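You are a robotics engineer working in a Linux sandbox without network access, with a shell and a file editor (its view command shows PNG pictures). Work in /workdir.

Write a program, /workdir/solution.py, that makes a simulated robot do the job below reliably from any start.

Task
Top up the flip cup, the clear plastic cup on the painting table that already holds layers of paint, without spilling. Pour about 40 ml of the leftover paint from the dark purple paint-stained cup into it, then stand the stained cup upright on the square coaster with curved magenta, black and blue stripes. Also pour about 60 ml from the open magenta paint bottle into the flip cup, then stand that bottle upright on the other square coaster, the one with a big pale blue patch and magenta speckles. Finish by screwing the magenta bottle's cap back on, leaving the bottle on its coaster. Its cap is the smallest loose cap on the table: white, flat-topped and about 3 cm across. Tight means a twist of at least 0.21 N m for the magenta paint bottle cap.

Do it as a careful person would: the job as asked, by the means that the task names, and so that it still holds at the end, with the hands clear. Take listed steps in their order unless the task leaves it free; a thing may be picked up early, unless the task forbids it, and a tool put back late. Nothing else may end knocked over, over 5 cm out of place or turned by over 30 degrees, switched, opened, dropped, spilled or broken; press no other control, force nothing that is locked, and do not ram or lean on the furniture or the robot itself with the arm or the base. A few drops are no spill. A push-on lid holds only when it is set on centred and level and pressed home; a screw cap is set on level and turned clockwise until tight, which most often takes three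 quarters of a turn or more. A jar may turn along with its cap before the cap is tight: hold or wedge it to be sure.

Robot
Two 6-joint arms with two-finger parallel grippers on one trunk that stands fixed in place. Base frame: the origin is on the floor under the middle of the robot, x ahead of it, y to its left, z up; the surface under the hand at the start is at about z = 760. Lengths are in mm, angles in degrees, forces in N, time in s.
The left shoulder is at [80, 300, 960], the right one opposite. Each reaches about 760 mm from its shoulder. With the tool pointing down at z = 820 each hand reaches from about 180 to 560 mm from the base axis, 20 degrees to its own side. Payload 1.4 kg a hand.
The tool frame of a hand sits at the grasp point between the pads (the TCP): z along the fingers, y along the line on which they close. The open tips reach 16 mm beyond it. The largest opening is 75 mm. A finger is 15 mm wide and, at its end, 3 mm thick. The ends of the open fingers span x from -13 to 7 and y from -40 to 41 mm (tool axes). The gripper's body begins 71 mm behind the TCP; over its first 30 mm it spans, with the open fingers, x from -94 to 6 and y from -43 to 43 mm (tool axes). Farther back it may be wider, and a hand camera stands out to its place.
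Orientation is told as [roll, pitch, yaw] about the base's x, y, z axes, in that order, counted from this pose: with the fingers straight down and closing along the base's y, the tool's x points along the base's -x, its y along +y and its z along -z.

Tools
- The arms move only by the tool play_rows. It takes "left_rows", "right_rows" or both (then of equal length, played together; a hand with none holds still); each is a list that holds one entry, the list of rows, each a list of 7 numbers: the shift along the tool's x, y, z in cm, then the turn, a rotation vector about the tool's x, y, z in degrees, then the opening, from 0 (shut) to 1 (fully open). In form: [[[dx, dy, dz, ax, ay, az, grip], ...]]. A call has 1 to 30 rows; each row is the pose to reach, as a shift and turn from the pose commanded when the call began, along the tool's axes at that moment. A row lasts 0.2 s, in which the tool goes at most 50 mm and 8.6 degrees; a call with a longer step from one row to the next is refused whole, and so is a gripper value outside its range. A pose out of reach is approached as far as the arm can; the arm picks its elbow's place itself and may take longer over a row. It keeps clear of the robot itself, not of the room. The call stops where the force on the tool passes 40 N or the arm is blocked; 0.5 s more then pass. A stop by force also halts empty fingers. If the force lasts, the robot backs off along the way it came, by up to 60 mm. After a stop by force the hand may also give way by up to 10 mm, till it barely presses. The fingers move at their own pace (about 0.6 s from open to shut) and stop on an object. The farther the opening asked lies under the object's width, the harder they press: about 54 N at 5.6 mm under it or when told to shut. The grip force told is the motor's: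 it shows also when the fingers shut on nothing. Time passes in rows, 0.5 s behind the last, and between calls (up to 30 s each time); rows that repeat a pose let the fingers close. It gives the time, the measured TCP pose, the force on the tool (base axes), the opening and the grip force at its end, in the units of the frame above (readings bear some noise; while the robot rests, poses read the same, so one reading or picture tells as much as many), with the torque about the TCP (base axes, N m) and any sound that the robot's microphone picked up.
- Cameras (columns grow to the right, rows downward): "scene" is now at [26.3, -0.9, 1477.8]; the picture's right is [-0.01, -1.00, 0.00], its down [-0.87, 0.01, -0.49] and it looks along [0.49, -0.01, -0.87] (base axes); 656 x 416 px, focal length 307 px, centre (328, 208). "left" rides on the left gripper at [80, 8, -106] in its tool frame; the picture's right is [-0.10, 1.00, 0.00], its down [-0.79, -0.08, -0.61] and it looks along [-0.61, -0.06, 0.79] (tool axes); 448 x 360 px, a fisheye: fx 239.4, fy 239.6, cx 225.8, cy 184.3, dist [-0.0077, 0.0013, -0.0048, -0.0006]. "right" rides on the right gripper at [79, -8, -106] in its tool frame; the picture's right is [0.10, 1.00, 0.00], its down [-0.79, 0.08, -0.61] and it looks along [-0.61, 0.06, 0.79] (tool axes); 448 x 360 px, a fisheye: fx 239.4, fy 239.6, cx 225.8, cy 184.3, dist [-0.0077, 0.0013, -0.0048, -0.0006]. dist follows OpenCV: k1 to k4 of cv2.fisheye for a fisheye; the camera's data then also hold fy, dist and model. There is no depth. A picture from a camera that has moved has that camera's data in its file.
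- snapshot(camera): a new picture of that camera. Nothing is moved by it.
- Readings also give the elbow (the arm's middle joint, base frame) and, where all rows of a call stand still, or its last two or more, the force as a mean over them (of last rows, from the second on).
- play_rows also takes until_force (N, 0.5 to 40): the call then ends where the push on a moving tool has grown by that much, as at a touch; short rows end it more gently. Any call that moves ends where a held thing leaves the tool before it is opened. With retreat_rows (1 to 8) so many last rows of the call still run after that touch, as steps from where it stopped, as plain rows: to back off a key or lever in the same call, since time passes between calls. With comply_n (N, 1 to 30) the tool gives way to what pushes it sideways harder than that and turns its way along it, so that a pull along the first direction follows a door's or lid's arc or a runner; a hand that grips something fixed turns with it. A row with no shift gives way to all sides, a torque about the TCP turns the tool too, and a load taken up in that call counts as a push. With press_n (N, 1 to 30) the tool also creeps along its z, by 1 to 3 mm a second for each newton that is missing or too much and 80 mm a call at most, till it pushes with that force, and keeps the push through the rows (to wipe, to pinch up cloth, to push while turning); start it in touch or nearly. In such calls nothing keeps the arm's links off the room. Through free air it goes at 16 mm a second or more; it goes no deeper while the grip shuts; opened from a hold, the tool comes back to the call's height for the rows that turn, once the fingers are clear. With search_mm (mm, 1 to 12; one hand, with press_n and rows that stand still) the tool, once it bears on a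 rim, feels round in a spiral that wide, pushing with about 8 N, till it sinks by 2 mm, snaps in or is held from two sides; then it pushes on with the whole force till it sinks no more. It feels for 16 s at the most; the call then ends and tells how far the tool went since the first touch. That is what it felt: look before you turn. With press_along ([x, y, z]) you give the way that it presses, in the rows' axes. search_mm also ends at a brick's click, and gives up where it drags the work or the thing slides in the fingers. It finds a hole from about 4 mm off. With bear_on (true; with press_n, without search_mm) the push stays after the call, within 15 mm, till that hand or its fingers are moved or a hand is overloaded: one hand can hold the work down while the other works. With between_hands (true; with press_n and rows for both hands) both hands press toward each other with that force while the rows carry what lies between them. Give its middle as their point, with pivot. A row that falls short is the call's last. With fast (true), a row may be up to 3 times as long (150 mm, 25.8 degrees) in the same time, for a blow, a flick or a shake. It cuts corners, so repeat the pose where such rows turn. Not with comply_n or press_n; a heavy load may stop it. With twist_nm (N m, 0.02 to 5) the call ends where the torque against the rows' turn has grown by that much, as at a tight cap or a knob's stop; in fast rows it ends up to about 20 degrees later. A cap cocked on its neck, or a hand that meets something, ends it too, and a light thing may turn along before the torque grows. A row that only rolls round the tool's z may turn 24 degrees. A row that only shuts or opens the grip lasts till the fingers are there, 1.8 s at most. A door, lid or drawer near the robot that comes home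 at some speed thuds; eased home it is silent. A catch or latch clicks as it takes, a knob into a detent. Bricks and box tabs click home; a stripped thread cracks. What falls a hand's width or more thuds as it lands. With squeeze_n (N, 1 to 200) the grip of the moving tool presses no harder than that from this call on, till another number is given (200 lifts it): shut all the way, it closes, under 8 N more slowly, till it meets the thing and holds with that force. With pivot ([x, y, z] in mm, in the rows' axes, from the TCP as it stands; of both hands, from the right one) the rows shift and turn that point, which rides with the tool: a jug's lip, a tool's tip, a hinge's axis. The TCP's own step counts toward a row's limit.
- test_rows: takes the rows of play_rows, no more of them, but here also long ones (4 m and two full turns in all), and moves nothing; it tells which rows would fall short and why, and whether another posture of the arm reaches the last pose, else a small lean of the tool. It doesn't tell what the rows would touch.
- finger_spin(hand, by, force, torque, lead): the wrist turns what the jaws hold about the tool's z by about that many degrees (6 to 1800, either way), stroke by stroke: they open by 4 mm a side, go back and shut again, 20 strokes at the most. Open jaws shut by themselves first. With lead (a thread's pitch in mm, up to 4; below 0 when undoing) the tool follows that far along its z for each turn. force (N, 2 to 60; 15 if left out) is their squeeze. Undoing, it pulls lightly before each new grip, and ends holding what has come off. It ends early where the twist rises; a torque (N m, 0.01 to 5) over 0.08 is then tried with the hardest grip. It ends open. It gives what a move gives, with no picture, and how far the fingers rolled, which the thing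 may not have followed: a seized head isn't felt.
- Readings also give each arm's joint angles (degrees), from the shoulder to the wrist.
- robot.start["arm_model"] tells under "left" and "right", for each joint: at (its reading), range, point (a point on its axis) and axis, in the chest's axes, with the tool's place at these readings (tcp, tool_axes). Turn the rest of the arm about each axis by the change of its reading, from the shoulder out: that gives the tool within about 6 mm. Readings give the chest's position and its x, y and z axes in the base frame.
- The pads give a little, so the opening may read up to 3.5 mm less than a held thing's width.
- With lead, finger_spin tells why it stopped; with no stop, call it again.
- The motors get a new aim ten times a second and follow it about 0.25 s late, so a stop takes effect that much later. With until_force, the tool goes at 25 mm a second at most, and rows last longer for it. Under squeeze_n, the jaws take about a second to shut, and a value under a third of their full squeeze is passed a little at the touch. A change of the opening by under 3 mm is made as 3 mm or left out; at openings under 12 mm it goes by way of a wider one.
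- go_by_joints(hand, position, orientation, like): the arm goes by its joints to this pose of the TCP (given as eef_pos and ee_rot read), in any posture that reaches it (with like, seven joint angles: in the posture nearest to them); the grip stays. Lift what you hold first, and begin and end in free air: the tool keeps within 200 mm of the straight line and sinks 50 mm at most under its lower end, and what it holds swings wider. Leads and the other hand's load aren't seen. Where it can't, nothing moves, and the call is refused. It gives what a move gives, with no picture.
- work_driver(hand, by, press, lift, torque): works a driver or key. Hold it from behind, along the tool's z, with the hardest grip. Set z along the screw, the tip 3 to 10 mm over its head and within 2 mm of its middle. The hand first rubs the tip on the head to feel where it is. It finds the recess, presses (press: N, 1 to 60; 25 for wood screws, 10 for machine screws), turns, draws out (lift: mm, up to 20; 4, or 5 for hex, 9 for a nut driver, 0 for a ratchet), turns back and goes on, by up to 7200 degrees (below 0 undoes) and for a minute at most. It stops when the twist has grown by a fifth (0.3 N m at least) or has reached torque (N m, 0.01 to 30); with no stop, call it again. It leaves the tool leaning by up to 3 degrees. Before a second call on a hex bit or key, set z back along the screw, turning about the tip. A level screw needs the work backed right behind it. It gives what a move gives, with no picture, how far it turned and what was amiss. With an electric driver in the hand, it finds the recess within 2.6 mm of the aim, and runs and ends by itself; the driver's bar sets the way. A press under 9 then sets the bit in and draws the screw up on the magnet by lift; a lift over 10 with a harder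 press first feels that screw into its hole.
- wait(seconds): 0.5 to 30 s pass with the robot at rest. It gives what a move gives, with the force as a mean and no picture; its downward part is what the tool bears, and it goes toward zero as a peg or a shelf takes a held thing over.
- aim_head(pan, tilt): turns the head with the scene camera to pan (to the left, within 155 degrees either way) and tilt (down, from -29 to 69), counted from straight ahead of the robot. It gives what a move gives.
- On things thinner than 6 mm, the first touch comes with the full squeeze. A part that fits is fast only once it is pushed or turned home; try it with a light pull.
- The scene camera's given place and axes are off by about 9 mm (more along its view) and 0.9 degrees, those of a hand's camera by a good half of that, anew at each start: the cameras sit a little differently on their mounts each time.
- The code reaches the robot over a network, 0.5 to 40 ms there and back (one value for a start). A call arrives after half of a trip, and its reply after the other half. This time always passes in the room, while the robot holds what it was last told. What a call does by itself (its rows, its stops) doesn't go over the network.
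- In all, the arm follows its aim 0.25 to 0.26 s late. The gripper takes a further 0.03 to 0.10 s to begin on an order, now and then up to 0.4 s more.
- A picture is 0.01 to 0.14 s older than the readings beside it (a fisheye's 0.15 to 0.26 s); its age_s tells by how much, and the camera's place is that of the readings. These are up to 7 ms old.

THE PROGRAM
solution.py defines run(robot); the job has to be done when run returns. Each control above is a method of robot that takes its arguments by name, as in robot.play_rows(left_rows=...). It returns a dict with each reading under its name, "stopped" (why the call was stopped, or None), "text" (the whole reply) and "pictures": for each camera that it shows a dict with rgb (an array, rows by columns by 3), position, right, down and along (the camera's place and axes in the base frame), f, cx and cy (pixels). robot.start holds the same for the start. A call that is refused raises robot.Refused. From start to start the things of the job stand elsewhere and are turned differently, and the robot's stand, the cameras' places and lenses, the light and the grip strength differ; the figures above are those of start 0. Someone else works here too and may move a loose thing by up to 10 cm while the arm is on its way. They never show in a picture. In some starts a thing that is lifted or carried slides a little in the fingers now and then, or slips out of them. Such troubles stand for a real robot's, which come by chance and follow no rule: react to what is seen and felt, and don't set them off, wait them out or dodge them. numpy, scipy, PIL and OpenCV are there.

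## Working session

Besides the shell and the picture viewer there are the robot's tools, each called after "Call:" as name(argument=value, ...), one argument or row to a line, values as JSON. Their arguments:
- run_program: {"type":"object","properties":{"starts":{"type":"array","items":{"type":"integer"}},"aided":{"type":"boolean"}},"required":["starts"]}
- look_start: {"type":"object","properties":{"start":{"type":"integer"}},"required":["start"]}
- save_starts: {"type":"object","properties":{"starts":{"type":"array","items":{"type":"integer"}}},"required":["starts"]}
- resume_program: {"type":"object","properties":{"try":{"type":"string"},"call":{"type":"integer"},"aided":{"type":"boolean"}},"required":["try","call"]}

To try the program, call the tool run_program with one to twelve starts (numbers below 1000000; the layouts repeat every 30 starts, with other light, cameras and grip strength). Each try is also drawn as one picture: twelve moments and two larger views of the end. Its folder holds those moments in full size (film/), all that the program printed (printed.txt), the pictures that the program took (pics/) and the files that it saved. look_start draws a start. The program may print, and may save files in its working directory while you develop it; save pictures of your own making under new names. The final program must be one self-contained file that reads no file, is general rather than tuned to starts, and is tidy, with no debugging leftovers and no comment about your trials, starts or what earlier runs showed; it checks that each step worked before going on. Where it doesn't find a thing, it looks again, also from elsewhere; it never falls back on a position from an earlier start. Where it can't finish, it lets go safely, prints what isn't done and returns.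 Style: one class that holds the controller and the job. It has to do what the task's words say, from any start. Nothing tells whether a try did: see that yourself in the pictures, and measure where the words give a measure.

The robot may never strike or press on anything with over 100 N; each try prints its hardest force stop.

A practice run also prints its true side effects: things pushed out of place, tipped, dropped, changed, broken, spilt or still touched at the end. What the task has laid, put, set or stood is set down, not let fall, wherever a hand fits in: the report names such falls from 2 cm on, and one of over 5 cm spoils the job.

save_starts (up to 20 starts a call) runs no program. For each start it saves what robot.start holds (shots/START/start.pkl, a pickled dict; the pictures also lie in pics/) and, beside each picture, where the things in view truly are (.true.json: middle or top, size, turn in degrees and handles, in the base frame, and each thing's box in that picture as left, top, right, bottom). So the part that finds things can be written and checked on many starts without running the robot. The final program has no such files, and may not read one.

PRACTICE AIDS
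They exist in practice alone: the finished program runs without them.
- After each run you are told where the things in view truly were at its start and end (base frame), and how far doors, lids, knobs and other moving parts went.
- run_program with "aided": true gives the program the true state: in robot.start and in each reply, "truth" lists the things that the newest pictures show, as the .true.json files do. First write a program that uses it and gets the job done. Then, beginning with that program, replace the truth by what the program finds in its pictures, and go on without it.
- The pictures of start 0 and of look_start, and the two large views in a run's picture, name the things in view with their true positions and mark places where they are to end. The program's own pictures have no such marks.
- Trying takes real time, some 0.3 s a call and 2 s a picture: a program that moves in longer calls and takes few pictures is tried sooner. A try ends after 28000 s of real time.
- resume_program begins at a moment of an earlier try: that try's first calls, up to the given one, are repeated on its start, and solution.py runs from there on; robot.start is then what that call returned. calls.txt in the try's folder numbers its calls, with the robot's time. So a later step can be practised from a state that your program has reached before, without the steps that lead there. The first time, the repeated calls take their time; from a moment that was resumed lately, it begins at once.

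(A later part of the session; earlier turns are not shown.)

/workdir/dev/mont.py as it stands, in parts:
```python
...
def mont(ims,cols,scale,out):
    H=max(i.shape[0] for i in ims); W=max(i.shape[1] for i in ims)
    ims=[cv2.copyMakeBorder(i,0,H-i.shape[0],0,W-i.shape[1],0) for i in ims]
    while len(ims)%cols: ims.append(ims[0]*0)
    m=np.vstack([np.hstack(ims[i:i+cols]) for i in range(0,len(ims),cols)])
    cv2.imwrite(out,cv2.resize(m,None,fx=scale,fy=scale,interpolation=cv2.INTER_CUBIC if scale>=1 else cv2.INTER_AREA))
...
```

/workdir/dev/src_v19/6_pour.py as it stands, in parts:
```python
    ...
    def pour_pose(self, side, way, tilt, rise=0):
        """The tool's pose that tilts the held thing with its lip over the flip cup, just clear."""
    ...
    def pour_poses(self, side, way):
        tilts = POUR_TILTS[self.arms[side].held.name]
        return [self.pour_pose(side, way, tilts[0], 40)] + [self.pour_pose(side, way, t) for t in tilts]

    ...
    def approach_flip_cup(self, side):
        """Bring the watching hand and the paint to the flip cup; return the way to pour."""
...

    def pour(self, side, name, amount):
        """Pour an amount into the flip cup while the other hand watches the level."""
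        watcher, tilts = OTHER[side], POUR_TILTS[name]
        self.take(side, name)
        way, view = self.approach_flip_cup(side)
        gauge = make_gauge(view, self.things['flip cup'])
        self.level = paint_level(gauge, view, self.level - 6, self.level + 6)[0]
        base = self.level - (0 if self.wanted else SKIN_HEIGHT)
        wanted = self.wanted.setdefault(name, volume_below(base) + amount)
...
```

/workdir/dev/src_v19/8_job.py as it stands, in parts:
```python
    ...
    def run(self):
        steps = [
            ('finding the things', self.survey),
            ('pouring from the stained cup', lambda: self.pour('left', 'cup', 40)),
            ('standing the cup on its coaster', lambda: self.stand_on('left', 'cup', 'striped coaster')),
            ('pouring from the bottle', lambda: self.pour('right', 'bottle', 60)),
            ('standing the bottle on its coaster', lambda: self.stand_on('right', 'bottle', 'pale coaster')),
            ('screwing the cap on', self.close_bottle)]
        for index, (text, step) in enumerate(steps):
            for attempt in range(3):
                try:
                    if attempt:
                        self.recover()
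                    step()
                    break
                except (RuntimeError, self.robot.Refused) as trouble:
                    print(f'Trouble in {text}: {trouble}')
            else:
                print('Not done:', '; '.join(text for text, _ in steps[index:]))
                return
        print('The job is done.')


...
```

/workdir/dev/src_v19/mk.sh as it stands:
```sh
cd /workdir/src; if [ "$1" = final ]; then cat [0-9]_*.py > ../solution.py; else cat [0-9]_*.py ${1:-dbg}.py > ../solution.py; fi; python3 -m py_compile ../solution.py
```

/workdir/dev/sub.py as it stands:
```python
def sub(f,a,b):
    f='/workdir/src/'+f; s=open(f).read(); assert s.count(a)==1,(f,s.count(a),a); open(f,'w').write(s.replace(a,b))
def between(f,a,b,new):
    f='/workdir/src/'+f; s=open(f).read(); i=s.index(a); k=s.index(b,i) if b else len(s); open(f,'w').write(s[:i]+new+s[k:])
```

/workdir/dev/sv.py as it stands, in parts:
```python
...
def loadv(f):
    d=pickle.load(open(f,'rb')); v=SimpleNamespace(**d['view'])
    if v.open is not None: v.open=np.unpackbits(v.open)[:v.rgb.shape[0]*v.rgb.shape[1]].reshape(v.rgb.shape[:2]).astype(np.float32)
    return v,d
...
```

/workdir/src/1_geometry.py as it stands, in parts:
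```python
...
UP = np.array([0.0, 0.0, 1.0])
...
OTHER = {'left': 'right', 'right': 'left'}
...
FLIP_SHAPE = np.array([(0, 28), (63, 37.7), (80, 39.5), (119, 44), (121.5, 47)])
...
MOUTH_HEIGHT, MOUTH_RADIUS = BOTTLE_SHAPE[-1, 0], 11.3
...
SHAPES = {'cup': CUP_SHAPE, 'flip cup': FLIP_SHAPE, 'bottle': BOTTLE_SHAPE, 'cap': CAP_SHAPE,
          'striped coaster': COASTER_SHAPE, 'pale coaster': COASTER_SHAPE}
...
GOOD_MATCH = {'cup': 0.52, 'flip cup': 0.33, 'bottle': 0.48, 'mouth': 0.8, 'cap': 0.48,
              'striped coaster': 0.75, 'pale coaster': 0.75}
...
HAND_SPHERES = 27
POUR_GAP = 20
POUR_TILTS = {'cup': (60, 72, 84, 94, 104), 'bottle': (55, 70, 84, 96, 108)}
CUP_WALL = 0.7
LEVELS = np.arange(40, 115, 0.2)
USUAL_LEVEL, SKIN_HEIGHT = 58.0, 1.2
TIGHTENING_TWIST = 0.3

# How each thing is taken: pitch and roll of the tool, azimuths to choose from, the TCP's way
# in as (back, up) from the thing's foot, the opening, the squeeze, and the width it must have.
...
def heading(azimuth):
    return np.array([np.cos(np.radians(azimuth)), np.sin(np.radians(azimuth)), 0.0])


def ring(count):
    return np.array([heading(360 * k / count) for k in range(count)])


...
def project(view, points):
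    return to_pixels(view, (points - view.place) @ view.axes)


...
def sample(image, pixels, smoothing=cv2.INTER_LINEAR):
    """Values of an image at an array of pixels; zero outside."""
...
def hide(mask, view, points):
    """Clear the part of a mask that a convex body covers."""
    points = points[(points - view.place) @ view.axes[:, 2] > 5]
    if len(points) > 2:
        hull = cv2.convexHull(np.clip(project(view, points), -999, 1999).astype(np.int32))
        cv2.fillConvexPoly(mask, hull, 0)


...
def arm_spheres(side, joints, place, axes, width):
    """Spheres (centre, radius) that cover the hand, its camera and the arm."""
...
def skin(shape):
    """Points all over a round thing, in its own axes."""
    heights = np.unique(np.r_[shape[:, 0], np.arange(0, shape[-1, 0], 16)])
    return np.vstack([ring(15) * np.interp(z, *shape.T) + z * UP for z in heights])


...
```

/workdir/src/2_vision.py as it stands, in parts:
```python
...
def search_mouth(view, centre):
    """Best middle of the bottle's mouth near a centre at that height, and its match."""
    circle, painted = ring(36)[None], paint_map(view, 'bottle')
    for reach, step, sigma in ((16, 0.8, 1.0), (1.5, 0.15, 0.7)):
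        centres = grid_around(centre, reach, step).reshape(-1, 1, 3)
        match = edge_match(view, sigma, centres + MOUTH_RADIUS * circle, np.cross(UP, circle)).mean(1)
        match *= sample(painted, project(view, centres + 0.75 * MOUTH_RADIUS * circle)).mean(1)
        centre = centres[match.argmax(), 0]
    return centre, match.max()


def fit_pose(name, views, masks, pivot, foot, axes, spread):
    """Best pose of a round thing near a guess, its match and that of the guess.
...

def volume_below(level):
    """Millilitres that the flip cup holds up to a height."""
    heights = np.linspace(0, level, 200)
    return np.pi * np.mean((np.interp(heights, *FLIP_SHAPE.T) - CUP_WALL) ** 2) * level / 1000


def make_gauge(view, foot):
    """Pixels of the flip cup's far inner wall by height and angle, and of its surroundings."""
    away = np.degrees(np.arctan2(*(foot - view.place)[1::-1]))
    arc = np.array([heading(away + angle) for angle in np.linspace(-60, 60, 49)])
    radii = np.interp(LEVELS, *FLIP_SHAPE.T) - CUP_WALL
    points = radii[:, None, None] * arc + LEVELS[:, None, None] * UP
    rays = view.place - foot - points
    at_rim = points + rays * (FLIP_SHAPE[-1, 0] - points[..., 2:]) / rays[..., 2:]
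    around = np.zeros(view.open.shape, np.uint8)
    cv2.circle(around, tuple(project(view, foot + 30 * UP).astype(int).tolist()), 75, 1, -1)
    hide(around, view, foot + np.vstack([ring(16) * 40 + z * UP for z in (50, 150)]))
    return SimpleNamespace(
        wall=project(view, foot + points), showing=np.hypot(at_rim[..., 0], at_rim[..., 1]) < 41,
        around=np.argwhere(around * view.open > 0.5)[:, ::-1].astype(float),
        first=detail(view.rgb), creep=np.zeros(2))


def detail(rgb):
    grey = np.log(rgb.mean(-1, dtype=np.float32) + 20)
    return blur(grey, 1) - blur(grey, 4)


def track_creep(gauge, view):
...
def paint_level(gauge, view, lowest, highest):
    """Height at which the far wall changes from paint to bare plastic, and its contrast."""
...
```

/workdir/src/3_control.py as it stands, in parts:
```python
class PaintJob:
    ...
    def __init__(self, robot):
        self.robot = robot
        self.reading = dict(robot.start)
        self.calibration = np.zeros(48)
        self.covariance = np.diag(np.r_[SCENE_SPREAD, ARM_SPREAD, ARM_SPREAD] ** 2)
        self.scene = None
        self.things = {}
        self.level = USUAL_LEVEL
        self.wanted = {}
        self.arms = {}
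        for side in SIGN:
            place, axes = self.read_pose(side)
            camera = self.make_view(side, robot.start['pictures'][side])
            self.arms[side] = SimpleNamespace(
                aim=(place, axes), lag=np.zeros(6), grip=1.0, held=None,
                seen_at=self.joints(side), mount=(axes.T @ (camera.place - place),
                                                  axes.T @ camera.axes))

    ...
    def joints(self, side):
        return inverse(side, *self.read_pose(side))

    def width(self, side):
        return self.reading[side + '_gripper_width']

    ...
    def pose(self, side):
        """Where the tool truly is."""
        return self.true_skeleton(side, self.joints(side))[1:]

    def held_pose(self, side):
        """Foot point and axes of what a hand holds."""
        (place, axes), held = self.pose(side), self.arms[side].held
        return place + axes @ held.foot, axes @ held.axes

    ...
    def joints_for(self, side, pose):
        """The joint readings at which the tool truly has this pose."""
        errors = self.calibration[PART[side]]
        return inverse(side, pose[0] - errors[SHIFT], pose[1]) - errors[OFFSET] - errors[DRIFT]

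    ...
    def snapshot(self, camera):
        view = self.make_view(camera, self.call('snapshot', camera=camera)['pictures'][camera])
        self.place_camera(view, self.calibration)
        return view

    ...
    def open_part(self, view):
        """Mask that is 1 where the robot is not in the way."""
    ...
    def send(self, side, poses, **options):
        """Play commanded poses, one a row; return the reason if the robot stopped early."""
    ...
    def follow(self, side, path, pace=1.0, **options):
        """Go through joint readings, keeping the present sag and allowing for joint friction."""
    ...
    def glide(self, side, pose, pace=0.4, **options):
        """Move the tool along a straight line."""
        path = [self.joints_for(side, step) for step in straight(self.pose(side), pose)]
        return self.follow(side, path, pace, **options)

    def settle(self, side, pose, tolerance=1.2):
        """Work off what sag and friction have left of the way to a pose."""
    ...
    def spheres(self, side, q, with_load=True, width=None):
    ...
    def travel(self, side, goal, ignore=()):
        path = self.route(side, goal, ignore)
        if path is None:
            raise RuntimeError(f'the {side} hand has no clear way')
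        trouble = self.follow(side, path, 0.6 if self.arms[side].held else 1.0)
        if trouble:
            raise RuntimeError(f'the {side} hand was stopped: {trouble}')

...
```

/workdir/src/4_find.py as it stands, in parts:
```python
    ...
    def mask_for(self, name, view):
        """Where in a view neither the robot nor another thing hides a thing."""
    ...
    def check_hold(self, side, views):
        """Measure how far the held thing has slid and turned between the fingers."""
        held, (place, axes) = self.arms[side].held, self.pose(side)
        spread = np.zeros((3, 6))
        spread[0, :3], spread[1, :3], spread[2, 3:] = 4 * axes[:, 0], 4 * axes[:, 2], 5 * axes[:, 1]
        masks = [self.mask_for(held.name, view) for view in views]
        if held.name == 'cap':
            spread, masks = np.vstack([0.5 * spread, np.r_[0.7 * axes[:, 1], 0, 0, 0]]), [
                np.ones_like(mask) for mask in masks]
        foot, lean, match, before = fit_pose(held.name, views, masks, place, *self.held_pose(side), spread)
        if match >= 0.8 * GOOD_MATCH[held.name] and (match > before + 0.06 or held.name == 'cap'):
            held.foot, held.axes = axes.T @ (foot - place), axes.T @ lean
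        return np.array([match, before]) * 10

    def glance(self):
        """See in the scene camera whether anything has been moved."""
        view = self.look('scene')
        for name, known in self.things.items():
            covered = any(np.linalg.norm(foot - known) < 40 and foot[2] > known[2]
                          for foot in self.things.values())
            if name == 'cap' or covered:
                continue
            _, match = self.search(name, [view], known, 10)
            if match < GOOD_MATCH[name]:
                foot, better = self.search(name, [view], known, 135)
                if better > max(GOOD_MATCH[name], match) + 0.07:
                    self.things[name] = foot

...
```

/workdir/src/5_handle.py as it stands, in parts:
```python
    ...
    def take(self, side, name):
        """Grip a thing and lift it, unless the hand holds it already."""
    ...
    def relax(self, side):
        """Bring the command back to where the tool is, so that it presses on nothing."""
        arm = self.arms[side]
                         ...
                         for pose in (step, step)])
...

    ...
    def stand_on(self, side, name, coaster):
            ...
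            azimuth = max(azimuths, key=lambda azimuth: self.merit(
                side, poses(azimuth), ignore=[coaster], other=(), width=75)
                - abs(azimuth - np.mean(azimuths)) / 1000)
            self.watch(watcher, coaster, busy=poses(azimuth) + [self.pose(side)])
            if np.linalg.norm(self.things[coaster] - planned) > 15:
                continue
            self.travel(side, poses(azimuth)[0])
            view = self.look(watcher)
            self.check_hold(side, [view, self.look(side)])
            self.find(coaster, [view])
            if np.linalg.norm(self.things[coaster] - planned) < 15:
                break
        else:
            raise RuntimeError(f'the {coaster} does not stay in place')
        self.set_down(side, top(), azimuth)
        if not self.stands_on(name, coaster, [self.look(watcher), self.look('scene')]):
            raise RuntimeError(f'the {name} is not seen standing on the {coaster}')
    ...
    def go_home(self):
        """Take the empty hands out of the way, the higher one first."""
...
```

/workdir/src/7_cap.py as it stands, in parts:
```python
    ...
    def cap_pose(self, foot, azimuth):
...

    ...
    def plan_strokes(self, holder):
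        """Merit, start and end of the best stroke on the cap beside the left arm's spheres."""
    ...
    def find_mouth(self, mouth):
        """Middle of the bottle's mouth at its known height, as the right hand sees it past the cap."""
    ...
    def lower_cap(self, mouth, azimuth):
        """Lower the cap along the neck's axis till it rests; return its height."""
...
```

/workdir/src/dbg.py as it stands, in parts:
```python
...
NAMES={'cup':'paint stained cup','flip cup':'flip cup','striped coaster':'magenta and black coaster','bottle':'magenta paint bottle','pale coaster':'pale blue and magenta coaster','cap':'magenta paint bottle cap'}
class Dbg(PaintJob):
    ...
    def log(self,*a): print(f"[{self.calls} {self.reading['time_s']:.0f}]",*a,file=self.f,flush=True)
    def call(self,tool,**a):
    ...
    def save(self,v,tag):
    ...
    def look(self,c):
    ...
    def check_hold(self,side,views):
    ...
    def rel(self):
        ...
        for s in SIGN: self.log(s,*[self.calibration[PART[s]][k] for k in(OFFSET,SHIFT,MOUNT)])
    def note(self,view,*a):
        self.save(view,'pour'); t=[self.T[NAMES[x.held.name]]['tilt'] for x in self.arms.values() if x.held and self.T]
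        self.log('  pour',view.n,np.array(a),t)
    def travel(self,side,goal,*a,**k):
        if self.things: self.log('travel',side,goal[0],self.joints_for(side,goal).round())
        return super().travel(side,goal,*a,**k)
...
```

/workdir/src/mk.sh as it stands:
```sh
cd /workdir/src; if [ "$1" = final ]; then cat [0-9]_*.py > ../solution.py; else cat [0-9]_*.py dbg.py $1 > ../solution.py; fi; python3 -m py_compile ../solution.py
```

View /workdir/view/a.png

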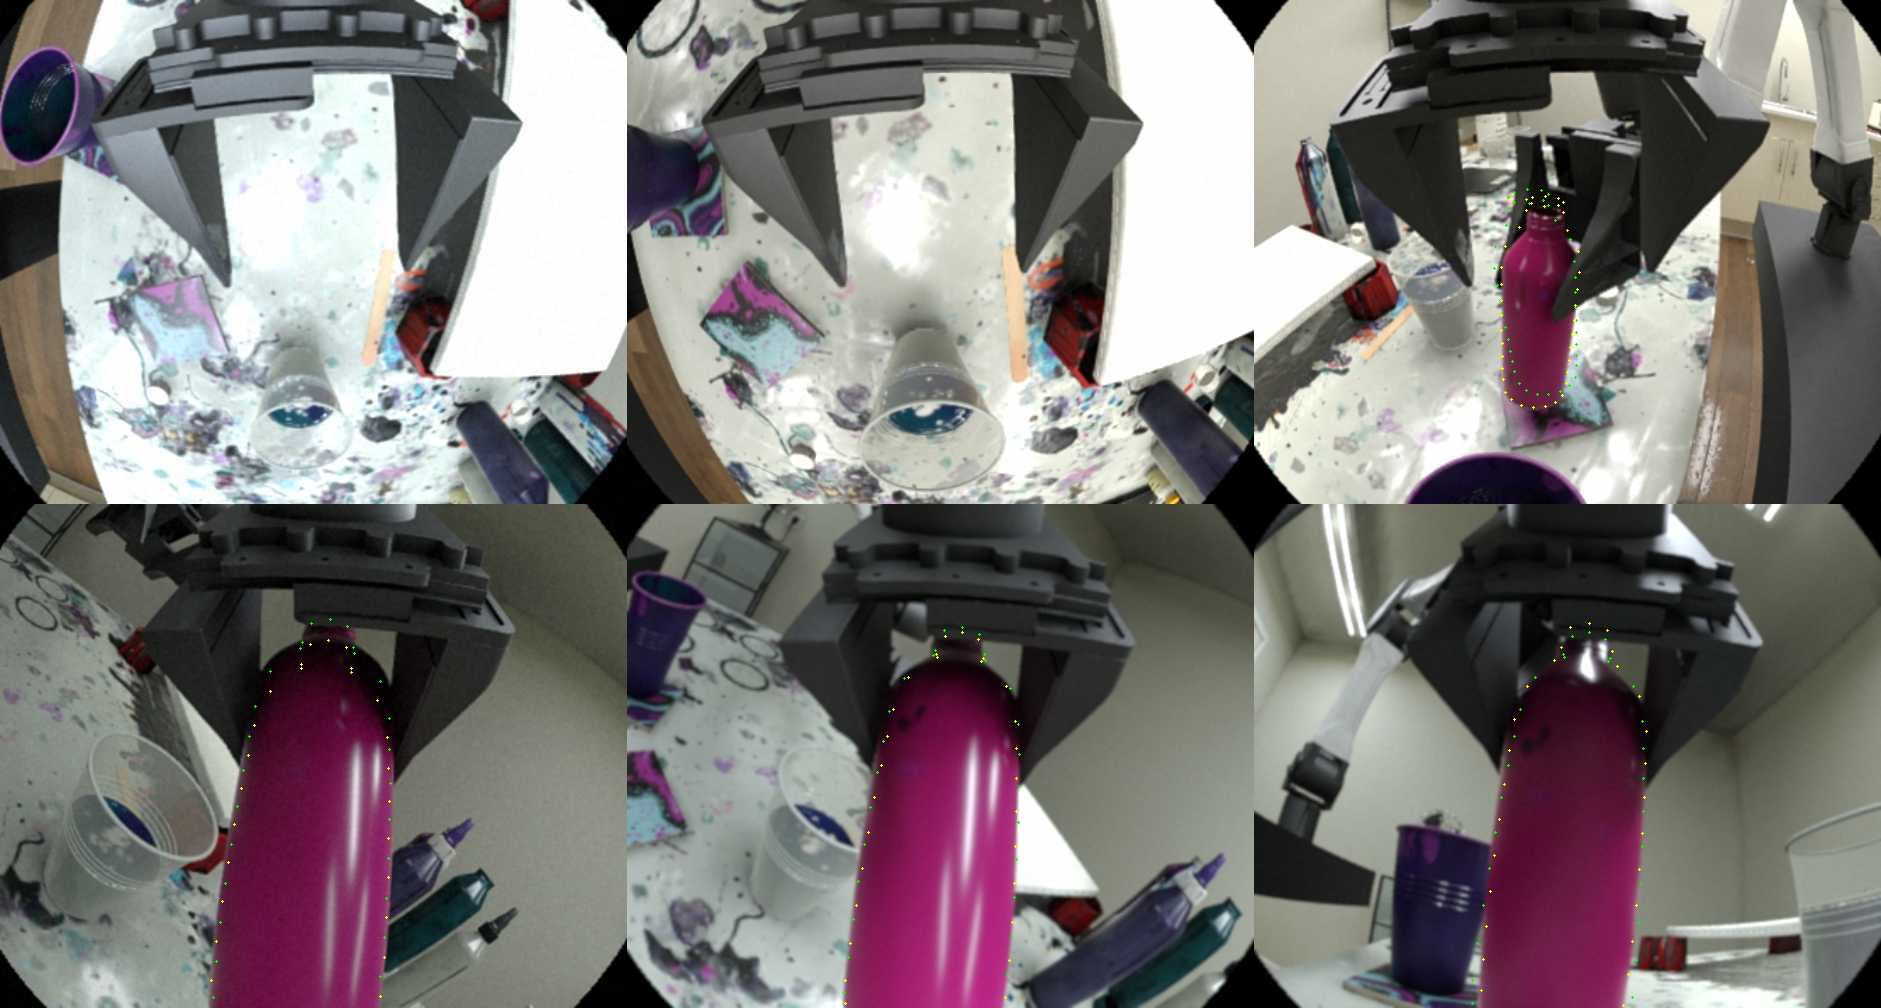

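```bash
cd /workdir/dev && cat > t44.py <<'E'
from lv import *
def pours2(run):
    out=[]; last=None; looks={}
    for f in sorted(glob.glob(f'/workdir/runs/{run}/v*.pkl')):
        if f.endswith('look.pkl'): looks[f.split('_')[-2]]=f
        if f.endswith('pour.pkl'):
            v,d=loadv(f); v.n=int(f.split('/')[-1][1:4]); v.t=d['t']
            side,(h,p,w)=[(s,x) for s,x in d['held'].items() if x[0]][0]; v.tilt=np.degrees(np.arccos((p[1]@h.axes)[2,2])); v.h=(side,h,p,w)
            if last!=looks[v.camera]: last=looks[v.camera]; out.append((d['things']['flip cup'],loadv(last)[0],[]))
            out[-1][2].append(v)
    return out
def stream(g,v0,v,foot):
    side,h,(p,A),w=v.h
    mask=v0.open.copy()
    hide(mask,v,p+(h.foot+(skin(SHAPES[h.name])*[1,1,1])@h.axes.T)@A.T)
    ball=ring(12)@v.axes.T
    for s in arm_spheres(side,np.zeros((4,3)),p,A,w)[:HAND_SPHERES]: hide(mask,v,s[:3]+ball*(s[3]+6))
    mask=cv2.erode(mask,np.ones((int(sys.argv[1]),)*2))
    across=np.cross(UP,v.place-foot); across/=np.linalg.norm(across)
    P=foot+np.arange(-32,33)[None,:,None]*across+np.arange(75,140)[:,None,None]*UP
    px=project(v,P)
    a=sample(v0.rgb[...,1].astype(np.float32),px); b=sample(v.rgb[...,1].astype(np.float32),px+g.creep); m=sample(mask,px)>.5
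    r=(b+10)/(a+10); r/=np.median(r[m]) if m.any() else 1
    d=(r<.6)&m&(a>.7*np.median(a))
    im=sample(v.rgb,px+g.creep)[:,:,::-1].copy(); im[~m]=im[~m]//2+np.array([100,0,0],np.uint8); im2=im.copy(); im2[d]=(0,255,0)
    return d.sum(),im2[::-1]
if __name__=='__main__':
  ims=[]
  for pat in sys.argv[2:]:
   for run in sorted(glob.glob('/workdir/runs/'+pat)):
    for k,(f,v0,V) in enumerate(pours2(run.split('/')[-1])):
        g=make_gauge(v0,f); R=[]; I=[]
        for v in V:
            l=paint_level(g,v,50,100)[0]; s,im=stream(g,v0,v,f); R.append((v.tilt,l,s)); I.append(im)
        R=np.array(R); i0=int(np.argmax(R[:,1]>R[0,1]+1)) or 18
        print(run[14:],k,'max before',R[:max(i0-3,1),2].max(),' '.join(f'{t:.0f}:{l-R[0,1]:.1f}/{s:.0f}' for t,l,s in R[max(i0-3,0):i0+9]))
        ims+=[I[min(max(i,0),len(I)-1)] for i in range(i0-4,i0+8)]
  mont(ims,24,1.15,'/workdir/view/a.png')
E
OMP_NUM_THREADS=1 python3 t44.py 9 '019*' '020*'
```

```text
019_start0 0 max before 0.0 80:-0.2/0 82:-0.3/17 84:0.5/50 86:2.7/194 86:4.3/263 86:5.7/334 86:6.7/389 61:6.9/436 61:6.9/419 61:7.0/436
019_start0 1 max before 0.0 85:-0.1/0 87:-0.1/0 89:-0.3/0 91:-0.2/36 93:-0.2/41 95:-0.2/253 97:-0.1/335 99:0.0/292 101:-0.0/364 103:0.3/226 105:0.3/266 107:0.4/294
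019_start1 0 max before 0.0 78:0.1/0 80:-1.0/0 82:0.5/7 84:1.5/43 84:3.7/157 84:4.5/220 84:5.6/320 84:6.0/348 84:7.0/428 60:7.2/465 60:7.2/461 60:7.3/453
019_start1 1 max before 0.0 85:0.1/0 87:0.0/0 89:0.0/1 91:1.7/64 91:3.4/189 91:6.0/193 91:6.2/322 91:6.9/371 92:8.1/416 92:9.0/453 92:11.0/442 92:10.3/591
019_start2 0 max before 0.0 74:-0.0/0 76:-0.5/521 78:0.3/367 80:1.6/473 80:4.3/413 80:5.2/491 80:5.6/480 80:6.7/618 80:6.7/638 80:6.9/675 81:7.5/735 60:8.4/758
019_start2 1 max before 1.0 84:0.2/0 85:0.2/0 87:0.2/36 89:1.4/153 89:3.8/262 89:5.4/320 89:6.3/372 89:6.6/435 89:8.0/449 89:8.7/477 89:9.3/528 89:9.4/603
019_start3 0 max before 0.0 78:0.1/0 80:-0.2/239 82:0.9/196 83:2.1/295 83:4.4/371 83:4.8/379 83:5.9/430 83:6.1/441 83:6.6/463 84:7.3/530 60:7.6/521 60:7.7/541
019_start3 1 max before 24.0 89:-0.0/14 91:0.0/52 93:0.6/138 95:2.0/310 95:5.0/479 95:6.4/567 95:7.4/585 95:9.2/665 95:10.1/651 95:10.2/671 96:10.2/693 96:10.9/761
020_start0 0 max before 0.0 72:0.1/0 74:-0.0/0 76:0.1/60 78:1.2/122 78:3.0/169 78:4.5/262 78:4.5/246 78:5.7/327 78:5.8/326 78:6.1/359 79:6.7/401 79:6.9/426
020_start0 1 max before 0.0 88:-0.1/0 89:-0.1/0 91:1.0/88 91:2.9/84 91:4.1/231 91:5.8/269 91:6.0/391 91:6.9/458 91:7.8/520 91:8.3/463 91:8.8/522 91:8.6/583
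020_start2 0 max before 0.0 74:-0.1/0 76:-0.9/464 78:0.3/372 80:1.8/361 80:3.5/314 80:4.3/366 80:5.2/466 80:5.8/480 80:6.6/595 80:6.6/635 81:6.6/642 82:7.1/647
020_start2 1 max before 21.0 91:-0.5/15 93:-0.0/35 95:0.3/65 95:2.0/107 95:3.5/154 95:4.3/237 95:5.5/259 95:5.7/233 95:6.7/341 95:7.0/324 95:7.7/362 95:8.1/378
020_start4 0 max before 0.0 78:0.1/0 80:0.1/0 82:-0.5/107 84:1.1/184 84:3.1/214 84:4.0/232 84:4.6/280 84:4.8/270 85:5.6/315 85:5.9/352 85:6.6/407 85:7.0/457
020_start4 1 max before 61.0 89:-0.7/55 91:-1.5/123 93:0.3/111 93:1.4/266 93:3.4/291 93:3.7/353 93:5.1/369 93:5.8/440 93:6.3/389 93:6.8/553 93:7.6/555 93:8.0/595
020_start6 0 max before 0.0 76:0.0/0 78:0.0/0 80:-0.3/89 82:1.7/216 82:3.0/212 82:4.3/303 82:5.1/310 82:5.6/350 82:5.8/349 83:6.5/402 84:6.8/437 84:6.9/451
020_start6 1 max before 2.0 87:0.3/0 89:0.4/12 91:0.4/36 93:1.6/167 93:4.5/274 93:5.5/367 93:6.7/383 93:8.0/438 93:8.6/549 93:9.6/507 93:9.6/549 93:10.5/566
```

View /workdir/view/a.png

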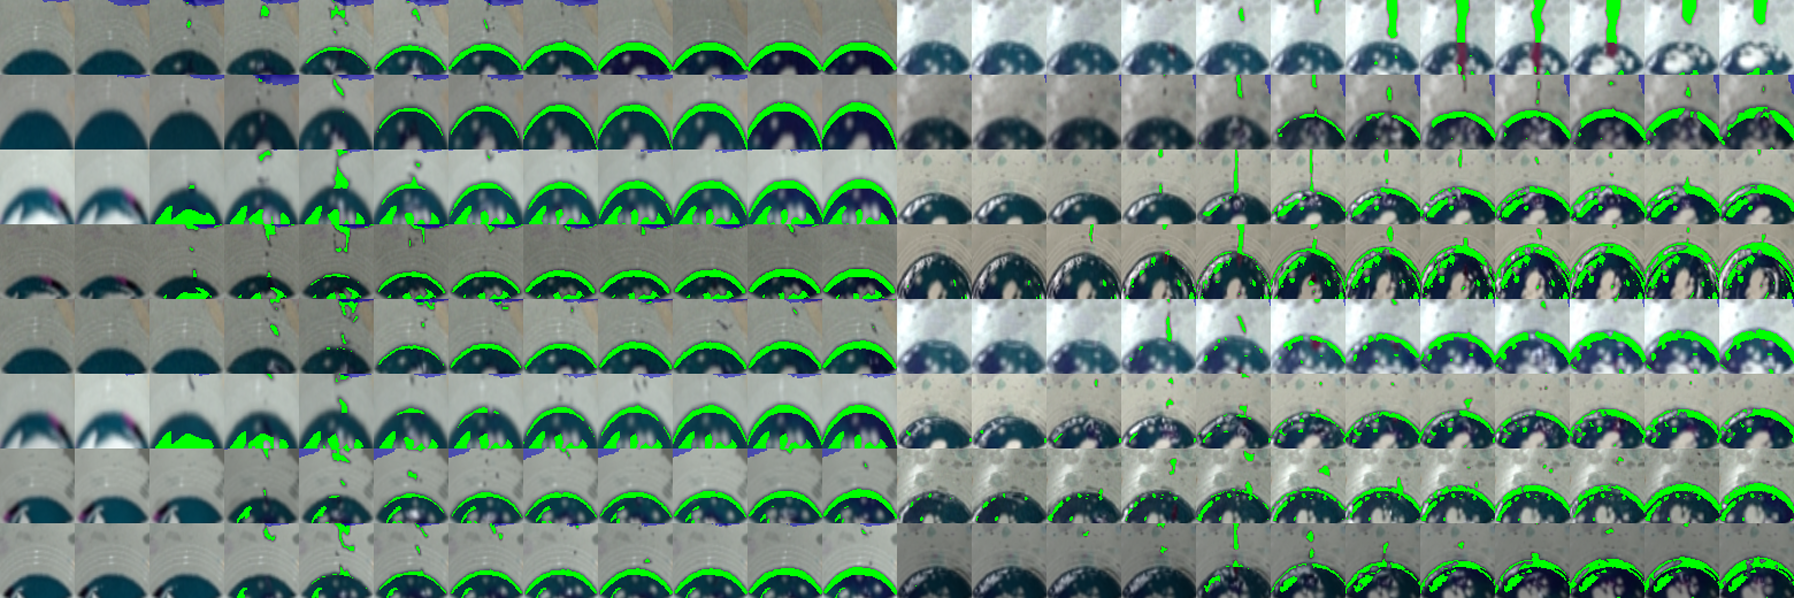

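```bash
cd /workdir/dev && cp -r ../src src_v20 && cat > ed.py <<'E'
from sub import *
sub('1_geometry.py',"""POUR_TILTS = {'cup': (60, 72, 84, 94, 104), 'bottle': (55, 70, 84, 96, 108)}
CUP_WALL = 0.7
LEVELS = np.arange(40, 115, 0.2)
USUAL_LEVEL, SKIN_HEIGHT = 58.0, 1.2
""","""CUP_WALL = 0.7
LEVELS = np.arange(40, 115, 0.2)
USUAL_LEVEL, SKIN_HEIGHT, ML_PER_MM = 58.0, 1.2, 3.9
""")
sub('1_geometry.py',"""# How each thing is taken:""","""# Each pour: millilitres, tilts to plan for, millilitres that still run out while tilting back,
# and the tilt past the first drops that gives the amount where the level cannot be read.
POURS = {'cup': SimpleNamespace(amount=40, tilts=(60, 72, 84, 94, 104), tail=2.7, blind=8),
         'bottle': SimpleNamespace(amount=60, tilts=(55, 70, 84, 96, 108), tail=5.0, blind=6)}

# How each thing is taken:""")
between('2_vision.py','def volume_below','def make_gauge','')
between('2_vision.py','def make_gauge','def detail','''def make_gauge(view, foot):
    """Pixels of the flip cup's far inner wall, of the stream's way and of the surroundings."""
    away = np.degrees(np.arctan2(*(foot - view.place)[1::-1]))
    arc = np.array([heading(away + angle) for angle in np.linspace(-60, 60, 49)])
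    radii = np.interp(LEVELS, *FLIP_SHAPE.T) - CUP_WALL
    points = radii[:, None, None] * arc + LEVELS[:, None, None] * UP
    rays = view.place - foot - points
    at_rim = points + rays * (FLIP_SHAPE[-1, 0] - points[..., 2:]) / rays[..., 2:]
    window = np.arange(-32, 33)[:, None, None] * heading(away + 90) + np.arange(90, 145)[:, None] * UP
    around = np.zeros(view.open.shape, np.uint8)
    cv2.circle(around, tuple(project(view, foot + 30 * UP).astype(int).tolist()), 75, 1, -1)
    hide(around, view, foot + np.vstack([ring(16) * 40 + z * UP for z in (50, 150)]))
    bare = np.ones(view.open.shape, np.float32)
    hide(bare, view, foot + np.vstack([ring(24) * 40 + z * UP for z in (30, view.level + 5)]))
    return SimpleNamespace(
        wall=project(view, foot + points), showing=np.hypot(at_rim[..., 0], at_rim[..., 1]) < 41,
        window=project(view, foot + window), bare=bare, green=view.rgb[..., 1].astype(np.float32),
        around=np.argwhere(around * view.open > 0.5)[:, ::-1].astype(float),
        first=detail(view.rgb), creep=np.zeros(2))


''')
s=open('../src/2_vision.py').read()
open('../src/2_vision.py','w').write(s.rstrip('\n')+'''


def stream_shows(gauge, view, mask):
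    """Whether falling paint darkens the space over the flip cup's paint."""
    mask = cv2.erode(mask, np.ones((9, 9))) * gauge.bare
    first = sample(gauge.green, gauge.window)
    usable = (sample(mask, gauge.window) > 0.5) & (first > 0.7 * np.median(first))
    now = sample(view.rgb[..., 1].astype(np.float32), gauge.window + gauge.creep)
    ratio = ((now + 10) / (first + 10))[usable]
    return usable.any() and (ratio < 0.6 * np.median(ratio)).sum() > 14
''')
sub('6_pour.py',"tilts = POUR_TILTS[self.arms[side].held.name]","tilts = POURS[self.arms[side].held.name].tilts")
sub('6_pour.py',"self.check_hold(side, [view, self.look(side)])","self.check_hold(side, [view, self.look('scene')])")
sub('5_handle.py',"self.check_hold(side, [view, self.look(side)])","self.check_hold(side, [view, self.look('scene')])")
between('6_pour.py','    def pour(self','    def note','''    def read_gauge(self, side, gauge):
        """Update the paint level; return its contrast and whether paint is seen falling."""
        view = self.snapshot(OTHER[side])
        view.open = self.open_part(view)
        self.level, contrast = paint_level(gauge, view, self.level - 4, self.level + 9)
        falling = stream_shows(gauge, view, self.mask_for('flip cup', view))
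        self.note(view, self.level, 10 * contrast, falling)
        return contrast, falling

    def dose(self, side, way, gauge, wanted):
        """Tilt till the level will end at the wanted one; return the tilt and if the level told."""
        plan = POURS[self.arms[side].held.name]
        tilt, streams = plan.tilts[0], []
        clear, _ = self.read_gauge(side, gauge)
        history = [(self.reading['time_s'], self.level)]
        for _ in range(150):
            then, before = history[max(len(history) - 3, 0)]
            rate = ML_PER_MM * max(self.level - before, 0) / max(history[-1][0] - then, 0.5)
            risen = self.level > history[0][1] + 0.9
            if ML_PER_MM * (wanted - self.level) < plan.tail + 0.5 * rate:
                break
            if len(streams) >= 5 and not risen:
                tilt = min(streams[0] + plan.blind, plan.tilts[-1])
                self.glide(side, self.pour_pose(side, way, tilt))
                self.call('wait', seconds=2.0)
                self.read_gauge(side, gauge)
                if self.level < history[0][1] + 1.5:
                    self.call('wait', seconds=7.0)
                    return tilt, False
            elif risen and rate > 3:
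                self.call('wait', seconds=0.5)
            elif tilt >= plan.tilts[-1]:
                break
            else:
                tilt += 1.0 if risen or len(streams) > 1 else 2.0
                self.glide(side, self.pour_pose(side, way, tilt))
            contrast, falling = self.read_gauge(side, gauge)
            if contrast < 0.35 * clear:
                self.level = history[-1][1]
                break
            streams = [angle for angle in streams if angle > tilt - 8] + [tilt] * falling
            history.append((self.reading['time_s'], self.level))
        return tilt, True

    def pour(self, side, name):
        """Pour into the flip cup while the other hand watches the level."""
        plan = POURS[name]
        self.take(side, name)
        way, view = self.approach_flip_cup(side)
        gauge = make_gauge(view, self.things['flip cup'])
        self.level = paint_level(gauge, view, self.level - 6, self.level + 8)[0]
        base = self.level - (0 if self.wanted else SKIN_HEIGHT)
        wanted = self.wanted.setdefault(name, base + plan.amount / ML_PER_MM)
        self.glide(side, self.pour_pose(side, way, plan.tilts[0]))
        self.settle(side, self.pour_pose(side, way, plan.tilts[0]), 3)
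        tilt, measured = self.dose(side, way, gauge, wanted)
        self.follow(side, [self.joints_for(side, self.pour_pose(side, way, angle))
                           for angle in np.linspace(tilt, plan.tilts[0], 12)])
        self.call('wait', seconds=3.0)
        self.read_gauge(side, gauge)
        self.glide(side, self.pour_poses(side, way)[0])
        missing = ML_PER_MM * (wanted - self.level)
        if measured and missing > 0.22 * plan.amount:
            raise RuntimeError(f'{missing:.0f} ml from the {name} are still missing')
        print(f'Poured about {plan.amount - missing * measured:.0f} ml from the {name}',
              'by the level.' if measured else 'by the tilt, as the level could not be read.')
        self.go_home()

''')
sub('8_job.py',"'cup', 40)","'cup')"); sub('8_job.py',"'bottle', 60)","'bottle')")
between('4_find.py',"        spread = np.zeros((3, 6))","    def glance","""        spread = np.zeros((4, 6))
        spread[0, :3], spread[1, :3], spread[2, 3:] = 3 * axes[:, 0], 3 * axes[:, 2], 5 * axes[:, 1]
        spread[3, :3] = 7 * axes @ held.axes[:, 2]
        masks = [self.mask_for(held.name, view) for view in views]
        if held.name == 'cap':
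            spread[:3] *= 0.6
            spread[3, :3] = 0.7 * axes[:, 1]
            masks = [np.ones_like(mask) for mask in masks]
        foot, lean, match, before = fit_pose(held.name, views, masks, place, *self.held_pose(side), spread)
        if match >= 0.8 * GOOD_MATCH[held.name] and (match > before + 0.06 or held.name == 'cap'):
            held.foot, held.axes = axes.T @ (foot - place), axes.T @ lean
        return np.array([match, before]) * 10

""")
between('dbg.py',"    def note(","    def travel","""    def note(self,view,*a):
        self.save(view,'pour'); t=[(round(np.degrees(np.arccos(self.held_pose(s)[1][2,2])),1),self.T[NAMES[x.held.name]]['tilt'] if self.T else '') for s,x in self.arms.items() if x.held]
        self.log('  pour',view.n,np.array(a,float),*t[0])
""")
E
python3 ed.py && cat > t45.py <<'E'
from t44 import *
for pat in sys.argv[1:]:
   for run in sorted(glob.glob('/workdir/runs/'+pat)):
    for k,(f,v0,V) in enumerate(pours2(run.split('/')[-1])):
        g=make_gauge(v0,f); R=[]
        for v in V:
            l=paint_level(g,v,50,100)[0]
            side,h,(p,A),w=v.h
            mask=v0.open.copy()
            hide(mask,v,p+(h.foot+(skin(SHAPES[h.name])*1.04)@h.axes.T)@A.T)
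            ball=ring(12)@v.axes.T
            for s in arm_spheres(side,np.zeros((4,3)),p,A,w)[:HAND_SPHERES]: hide(mask,v,s[:3]+ball*(s[3]+6))
            R.append((v.tilt,l,stream_shows(g,v,mask)))
        R=np.array(R); i0=int(np.argmax(R[:,1]>R[0,1]+.9)) or 18
        print(run[14:],k,round(v0.level,1),round(R[0,1],1),''.join('.x'[int(s)] for s in R[:i0,2]),'|',''.join('.x'[int(s)] for s in R[i0:,2]))
E
OMP_NUM_THREADS=1 python3 t45.py '019*' '020*'
```

```text
019_start0 0 58.0 58.1 ...........xx | xx.....
019_start0 1 65.1 64.8 .................x | xxxxxxxxxx...
019_start1 0 58.0 58.7 ............ | x........
019_start1 1 66.0 64.1 .................. | xxx.x.x.x..xxxxxx
019_start2 0 58.0 57.0 .........x | x..........
019_start2 1 65.4 67.0 ................x | xxxxxxxxxxxxxxx
019_start3 0 58.0 58.9 ........... | xx.........
019_start3 1 66.4 68.6 ..................xx | xxxxxxxxxxxxxx
020_start0 0 58.0 57.8 ........x | x..........x...
020_start0 1 66.2 66.4 .................. | xxxx..x...xxxxxxx
020_start2 0 58.0 57.1 .......... | .............
020_start2 1 66.0 67.8 ....................x | x..x...xxxxxxxxxxx
020_start4 0 58.0 59.3 ............ | xx..........xxx
020_start4 1 67.9 67.0 ....................x | xxx.x.........xxxxxx
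020_start6 0 58.0 57.9 ..........x | xx............
020_start6 1 66.3 67.3 ..................x | xxxxxxxxxxxxxxx
```

```bash
cd /workdir/dev && cat > ed.py <<'E'
from sub import *
sub('6_pour.py',"""        base = self.level - (0 if self.wanted else SKIN_HEIGHT)
        wanted = self.wanted.setdefault(name, base + plan.amount / ML_PER_MM)
""","""        base = self.level - (0 if self.missing else SKIN_HEIGHT)
        wanted = base + self.missing.get(name, plan.amount) / ML_PER_MM
""")
between('6_pour.py',"        missing = ML_PER_MM * (wanted","        self.go_home()","""        missing = self.missing[name] = ML_PER_MM * (wanted - self.level) if measured else 0
        if missing > 0.22 * plan.amount:
            raise RuntimeError(f'{missing:.0f} ml from the {name} are still missing')
        print(f'Poured about {plan.amount - missing:.0f} ml from the {name},',
              'by the level.' if measured else 'by the tilt, as the level could not be read.')
""")
sub('3_control.py',"self.wanted = {}","self.missing = {}")
E
python3 ed.py; ls ../runs/020_start4/*.pkl | grep state; sh lg.sh 020_start4 'seat_cap' 24 220
cat > ../src/exp.py <<'E'
STATE='/workdir/runs/020_start4/state314_seat_cap.pkl'
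def experiment(j):
    _,az,end=j.plan_strokes(j.spheres('left', j.joints('left')))
    mouth=j.things['bottle']+MOUTH_HEIGHT*UP
    j.travel('right',j.cap_pose(mouth+36*UP,az))
    j.settle('right',j.cap_pose(mouth+34*UP,az)); mouth=j.find_mouth(mouth)
    j.settle('right',j.cap_pose(mouth+27*UP,az),.8); mouth=j.find_mouth(mouth)
    for k,(d,mm,n) in enumerate([((3,0),6,5),((0,3),6,5),((-3,0),6,5),((0,-3),6,5),((3,3),9,5),((-3,-3),9,5)]):
        m=mouth+[*d,0]
        h=j.lower_cap(m,az)
        j.relax('right')
        axes=j.arms['right'].aim[1]; true=j.pose('right')[1]
        t=j.reading['time_s']
        r=j.send('right',[j.arms['right'].aim]*3,press_n=n,search_mm=mm,press_along=(true.T@-UP).tolist())
        j.look('right')
        j.log('SEARCH',d,mm,round(j.reading['time_s']-t),j.held_pose('right')[0]-mouth,j.reading['right_wrist_force'],*j.rel(),j.width('right'))
        p,a=j.pose('right'); j.glide('right',(p+20*UP,a),.2)
        j.settle('right',j.cap_pose(mouth+27*UP,az),.8); mouth=j.find_mouth(mouth)
E
sh ../src/mk.sh exp.py
```

```text
../runs/020_start4/state031_pour.pkl
../runs/020_start4/state122_stand_on.pkl
../runs/020_start4/state146_pour.pkl
../runs/020_start4/state256_stand_on.pkl
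../runs/020_start4/state281_close_bottle.pkl
../runs/020_start4/state300_steady_bottle.pkl
../runs/020_start4/state314_seat_cap.pkl
../runs/020_start4/state424_screw.pkl
[314 375] == seat_cap 96
[314 375] travel right [431.4  14.1 993.1] [ 39.  42.  42.  75.  69. -55.]
[322 388]   hold cap 111 [6.8 4.5] err [-0.1 -0.6  3.4] tilt 1.3 1 w 30.4 => err [-0.4 -0.9  1.9] tilt 1.2 d [0.8 0.3 1.2] -0.2
[322 388]   mouth [429.8  19.1 937. ] d [-1.1  0.7  0. ] rel [-2.1 -3.6 28.4] true rel [-2.  -1.  26.5] tilts 1 0
[328 392]   hold cap 112 [5.6 5.4] err [-1.  -0.4  3. ] tilt 0.3 1 w 30.4 => err [-1.2  0.2  2.2] tilt 1.2 d [-0.1  0.1  1. ] 1.0
[328 392]   mouth [429.4  19.6 937. ] d [-0.4  0.5  0. ] rel [ 0.6 -1.1 30.7] true rel [ 1.   1.  28.5] tilts 1 0
[340 403]   lowered [-1.5  0.4  0.2] [-6.0, -3.5, -1.4] true rel [0.  2.  0.5] tilts 1 0
[344 406]   hold cap 113 [5.7 5.6] err [-0.   0.6  1.3] tilt 0.2 1 w 30.4 => err [0.1 0.9 1.1] tilt 0.3 d [-0.2 -0.2  0.3] -0.1
[344 406]   mouth [429.9  19.  937.2] d [ 0.5 -0.6  0. ] rel [-0.7  0.5 34.4] true rel [-1.   1.  33.5] tilts 1 0
[350 411]   hold cap 114 [5.9 5.9] err [-0.6  0.1  1. ] tilt 1.2 2 w 30.4 => err [-0.5 -0.5  1.4] tilt 1.2 d [ 0.4  0.  -0.6] 0.1
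[350 411]   mouth [429.6  19.3 937.2] d [-0.3  0.3  0. ] rel [ 5.2  1.8 29.6] true rel [ 5.   3.  28.5] tilts 2 0
[363 423]   lowered [0.3 0.2 0.3] [-4.8, -4.2, -0.8] true rel [1.  2.  0.5] tilts 1 0
[367 426]   hold cap 115 [5.3 5.3] err [-0.7  0.6  1.7] tilt 0.1 1 w 30.4 => err [-0.7  0.7  1.6] tilt 0.1 d [-0.1 -0.   0.1] -0.0
[367 426]   mouth [429.9  19.3 937.5] d [0.3 0.  0. ] rel [-0.5 -0.  33.6] true rel [ 0.   0.  32.5] tilts 1 0
[373 431]   hold cap 116 [5.6 5.6] err [-0.9  0.1  1.8] tilt 0.1 1 w 30.4 => err [-0.9  0.4  1.6] tilt 0.3 d [-0.1 -0.   0.3] 0.2
[373 431]   mouth [429.6  19.7 937.5] d [-0.4  0.5  0. ] rel [ 0.7  0.1 26.6] true rel [ 1.   1.  25.5] tilts 1 0
[381 438]   lowered [-0.2  0.9 -0. ] [2.6, 1.2, 4.1] true rel [0.  2.  0.5] tilts 1 0
[388 444]   hold cap 117 [5.4 5.4] err [-0.5  1.6  1.8] tilt 0.8 0 w 30.4 => err [-0.7  1.5  1.8] tilt 0.9 d [ 0.1  0.2 -0.1] 0.1
[388 444]   mouth [429.6  20.4 937.5] d [0.  0.7 0. ] rel [-0.2 -0.5 26.8] true rel [ 0.   0.  25.5] tilts 0 0
[394 449]   hold cap 118 [5.4 5.4] err [-1.   1.1  2.1] tilt 0.0 1 w 30.4 => err [-0.7  1.   2.2] tilt 0.0 d [ 0.1 -0.3 -0.2] -0.0
[394 449]   mouth [429.6  20.1 937.5] d [ 0.  -0.3  0. ] rel [ 1.9  1.4 27.2] true rel [ 2.   2.  25.5] tilts 1 0
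[402 456]   lowered [ 0.7 -0.7  0.7] [-4.4, -3.3, -1.2] true rel [1.  2.  0.5] tilts 1 0
[406 459]   hold cap 119 [5.6 5.5] err [-0.1 -0.   1.8] tilt 0.5 1 w 30.4 => err [-0.3  0.5  1.6] tilt 0.4 d [-0.4  0.1  0.4] -0.3
[406 459]   mouth [430.1  19.3 938.1] d [ 0.5 -0.8  0. ] rel [-0.2  0.7 34. ] true rel [ 0.   1.  33.5] tilts 1 0
```

Call:
resume_program(
  try="020_start4",
  call=314,
  aided=true,
)

```text
start 4: the program ran to its end; ended at 584 s after 137 calls; force stops 0; side effects: magenta bottle is still touched; magenta bottle/cap is still touched; picture: runs/028_start4/film.png
truly, at the start (base frame, mm): paint stained cup middle [565.0, 228.0, 822.0], turned 94.0 degrees; flip cup middle [634.0, 45.0, 822.0], turned 94.0 degrees; magenta and black coaster middle [403.0, 173.0, 763.0], turned 149.0 degrees; magenta paint bottle middle [624.0, -224.0, 845.0], turned -123.0 degrees; pale blue and magenta coaster middle [434.0, 15.0, 763.0], turned -169.0 degrees; magenta paint bottle cap middle [470.0, -160.0, 768.0], turned -90.0 degrees; purple coated stir stick middle [750.0, -400.0, 761.0], turned -4.0 degrees; clean stir stick middle [746.0, -430.0, 761.0], turned -1.0 degrees; clean stir stick middle [742.0, -460.0, 761.0], turned 2.0 degrees; plastic riser middle [768.0, 426.0, 791.0], turned -90.0 degrees
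truly, at the end (base frame, mm): paint stained cup middle [401.0, 166.0, 829.0], turned 77.0 degrees; flip cup middle [634.0, 45.0, 822.0], turned 94.0 degrees; magenta and black coaster middle [403.0, 173.0, 763.0], turned 149.0 degrees; magenta paint bottle middle [428.0, 16.0, 852.0], turned -56.0 degrees; pale blue and magenta coaster middle [435.0, 16.0, 763.0], turned -169.0 degrees; magenta paint bottle cap middle [428.0, 19.0, 967.0], turned -9.0 degrees; orange stained stir stick middle [718.0, 6.0, 761.0], turned -85.0 degrees; toothpick middle [727.0, 205.0, 761.0], turned -66.0 degrees; plastic riser middle [789.0, -6.0, 791.0], turned -90.0 degrees
```

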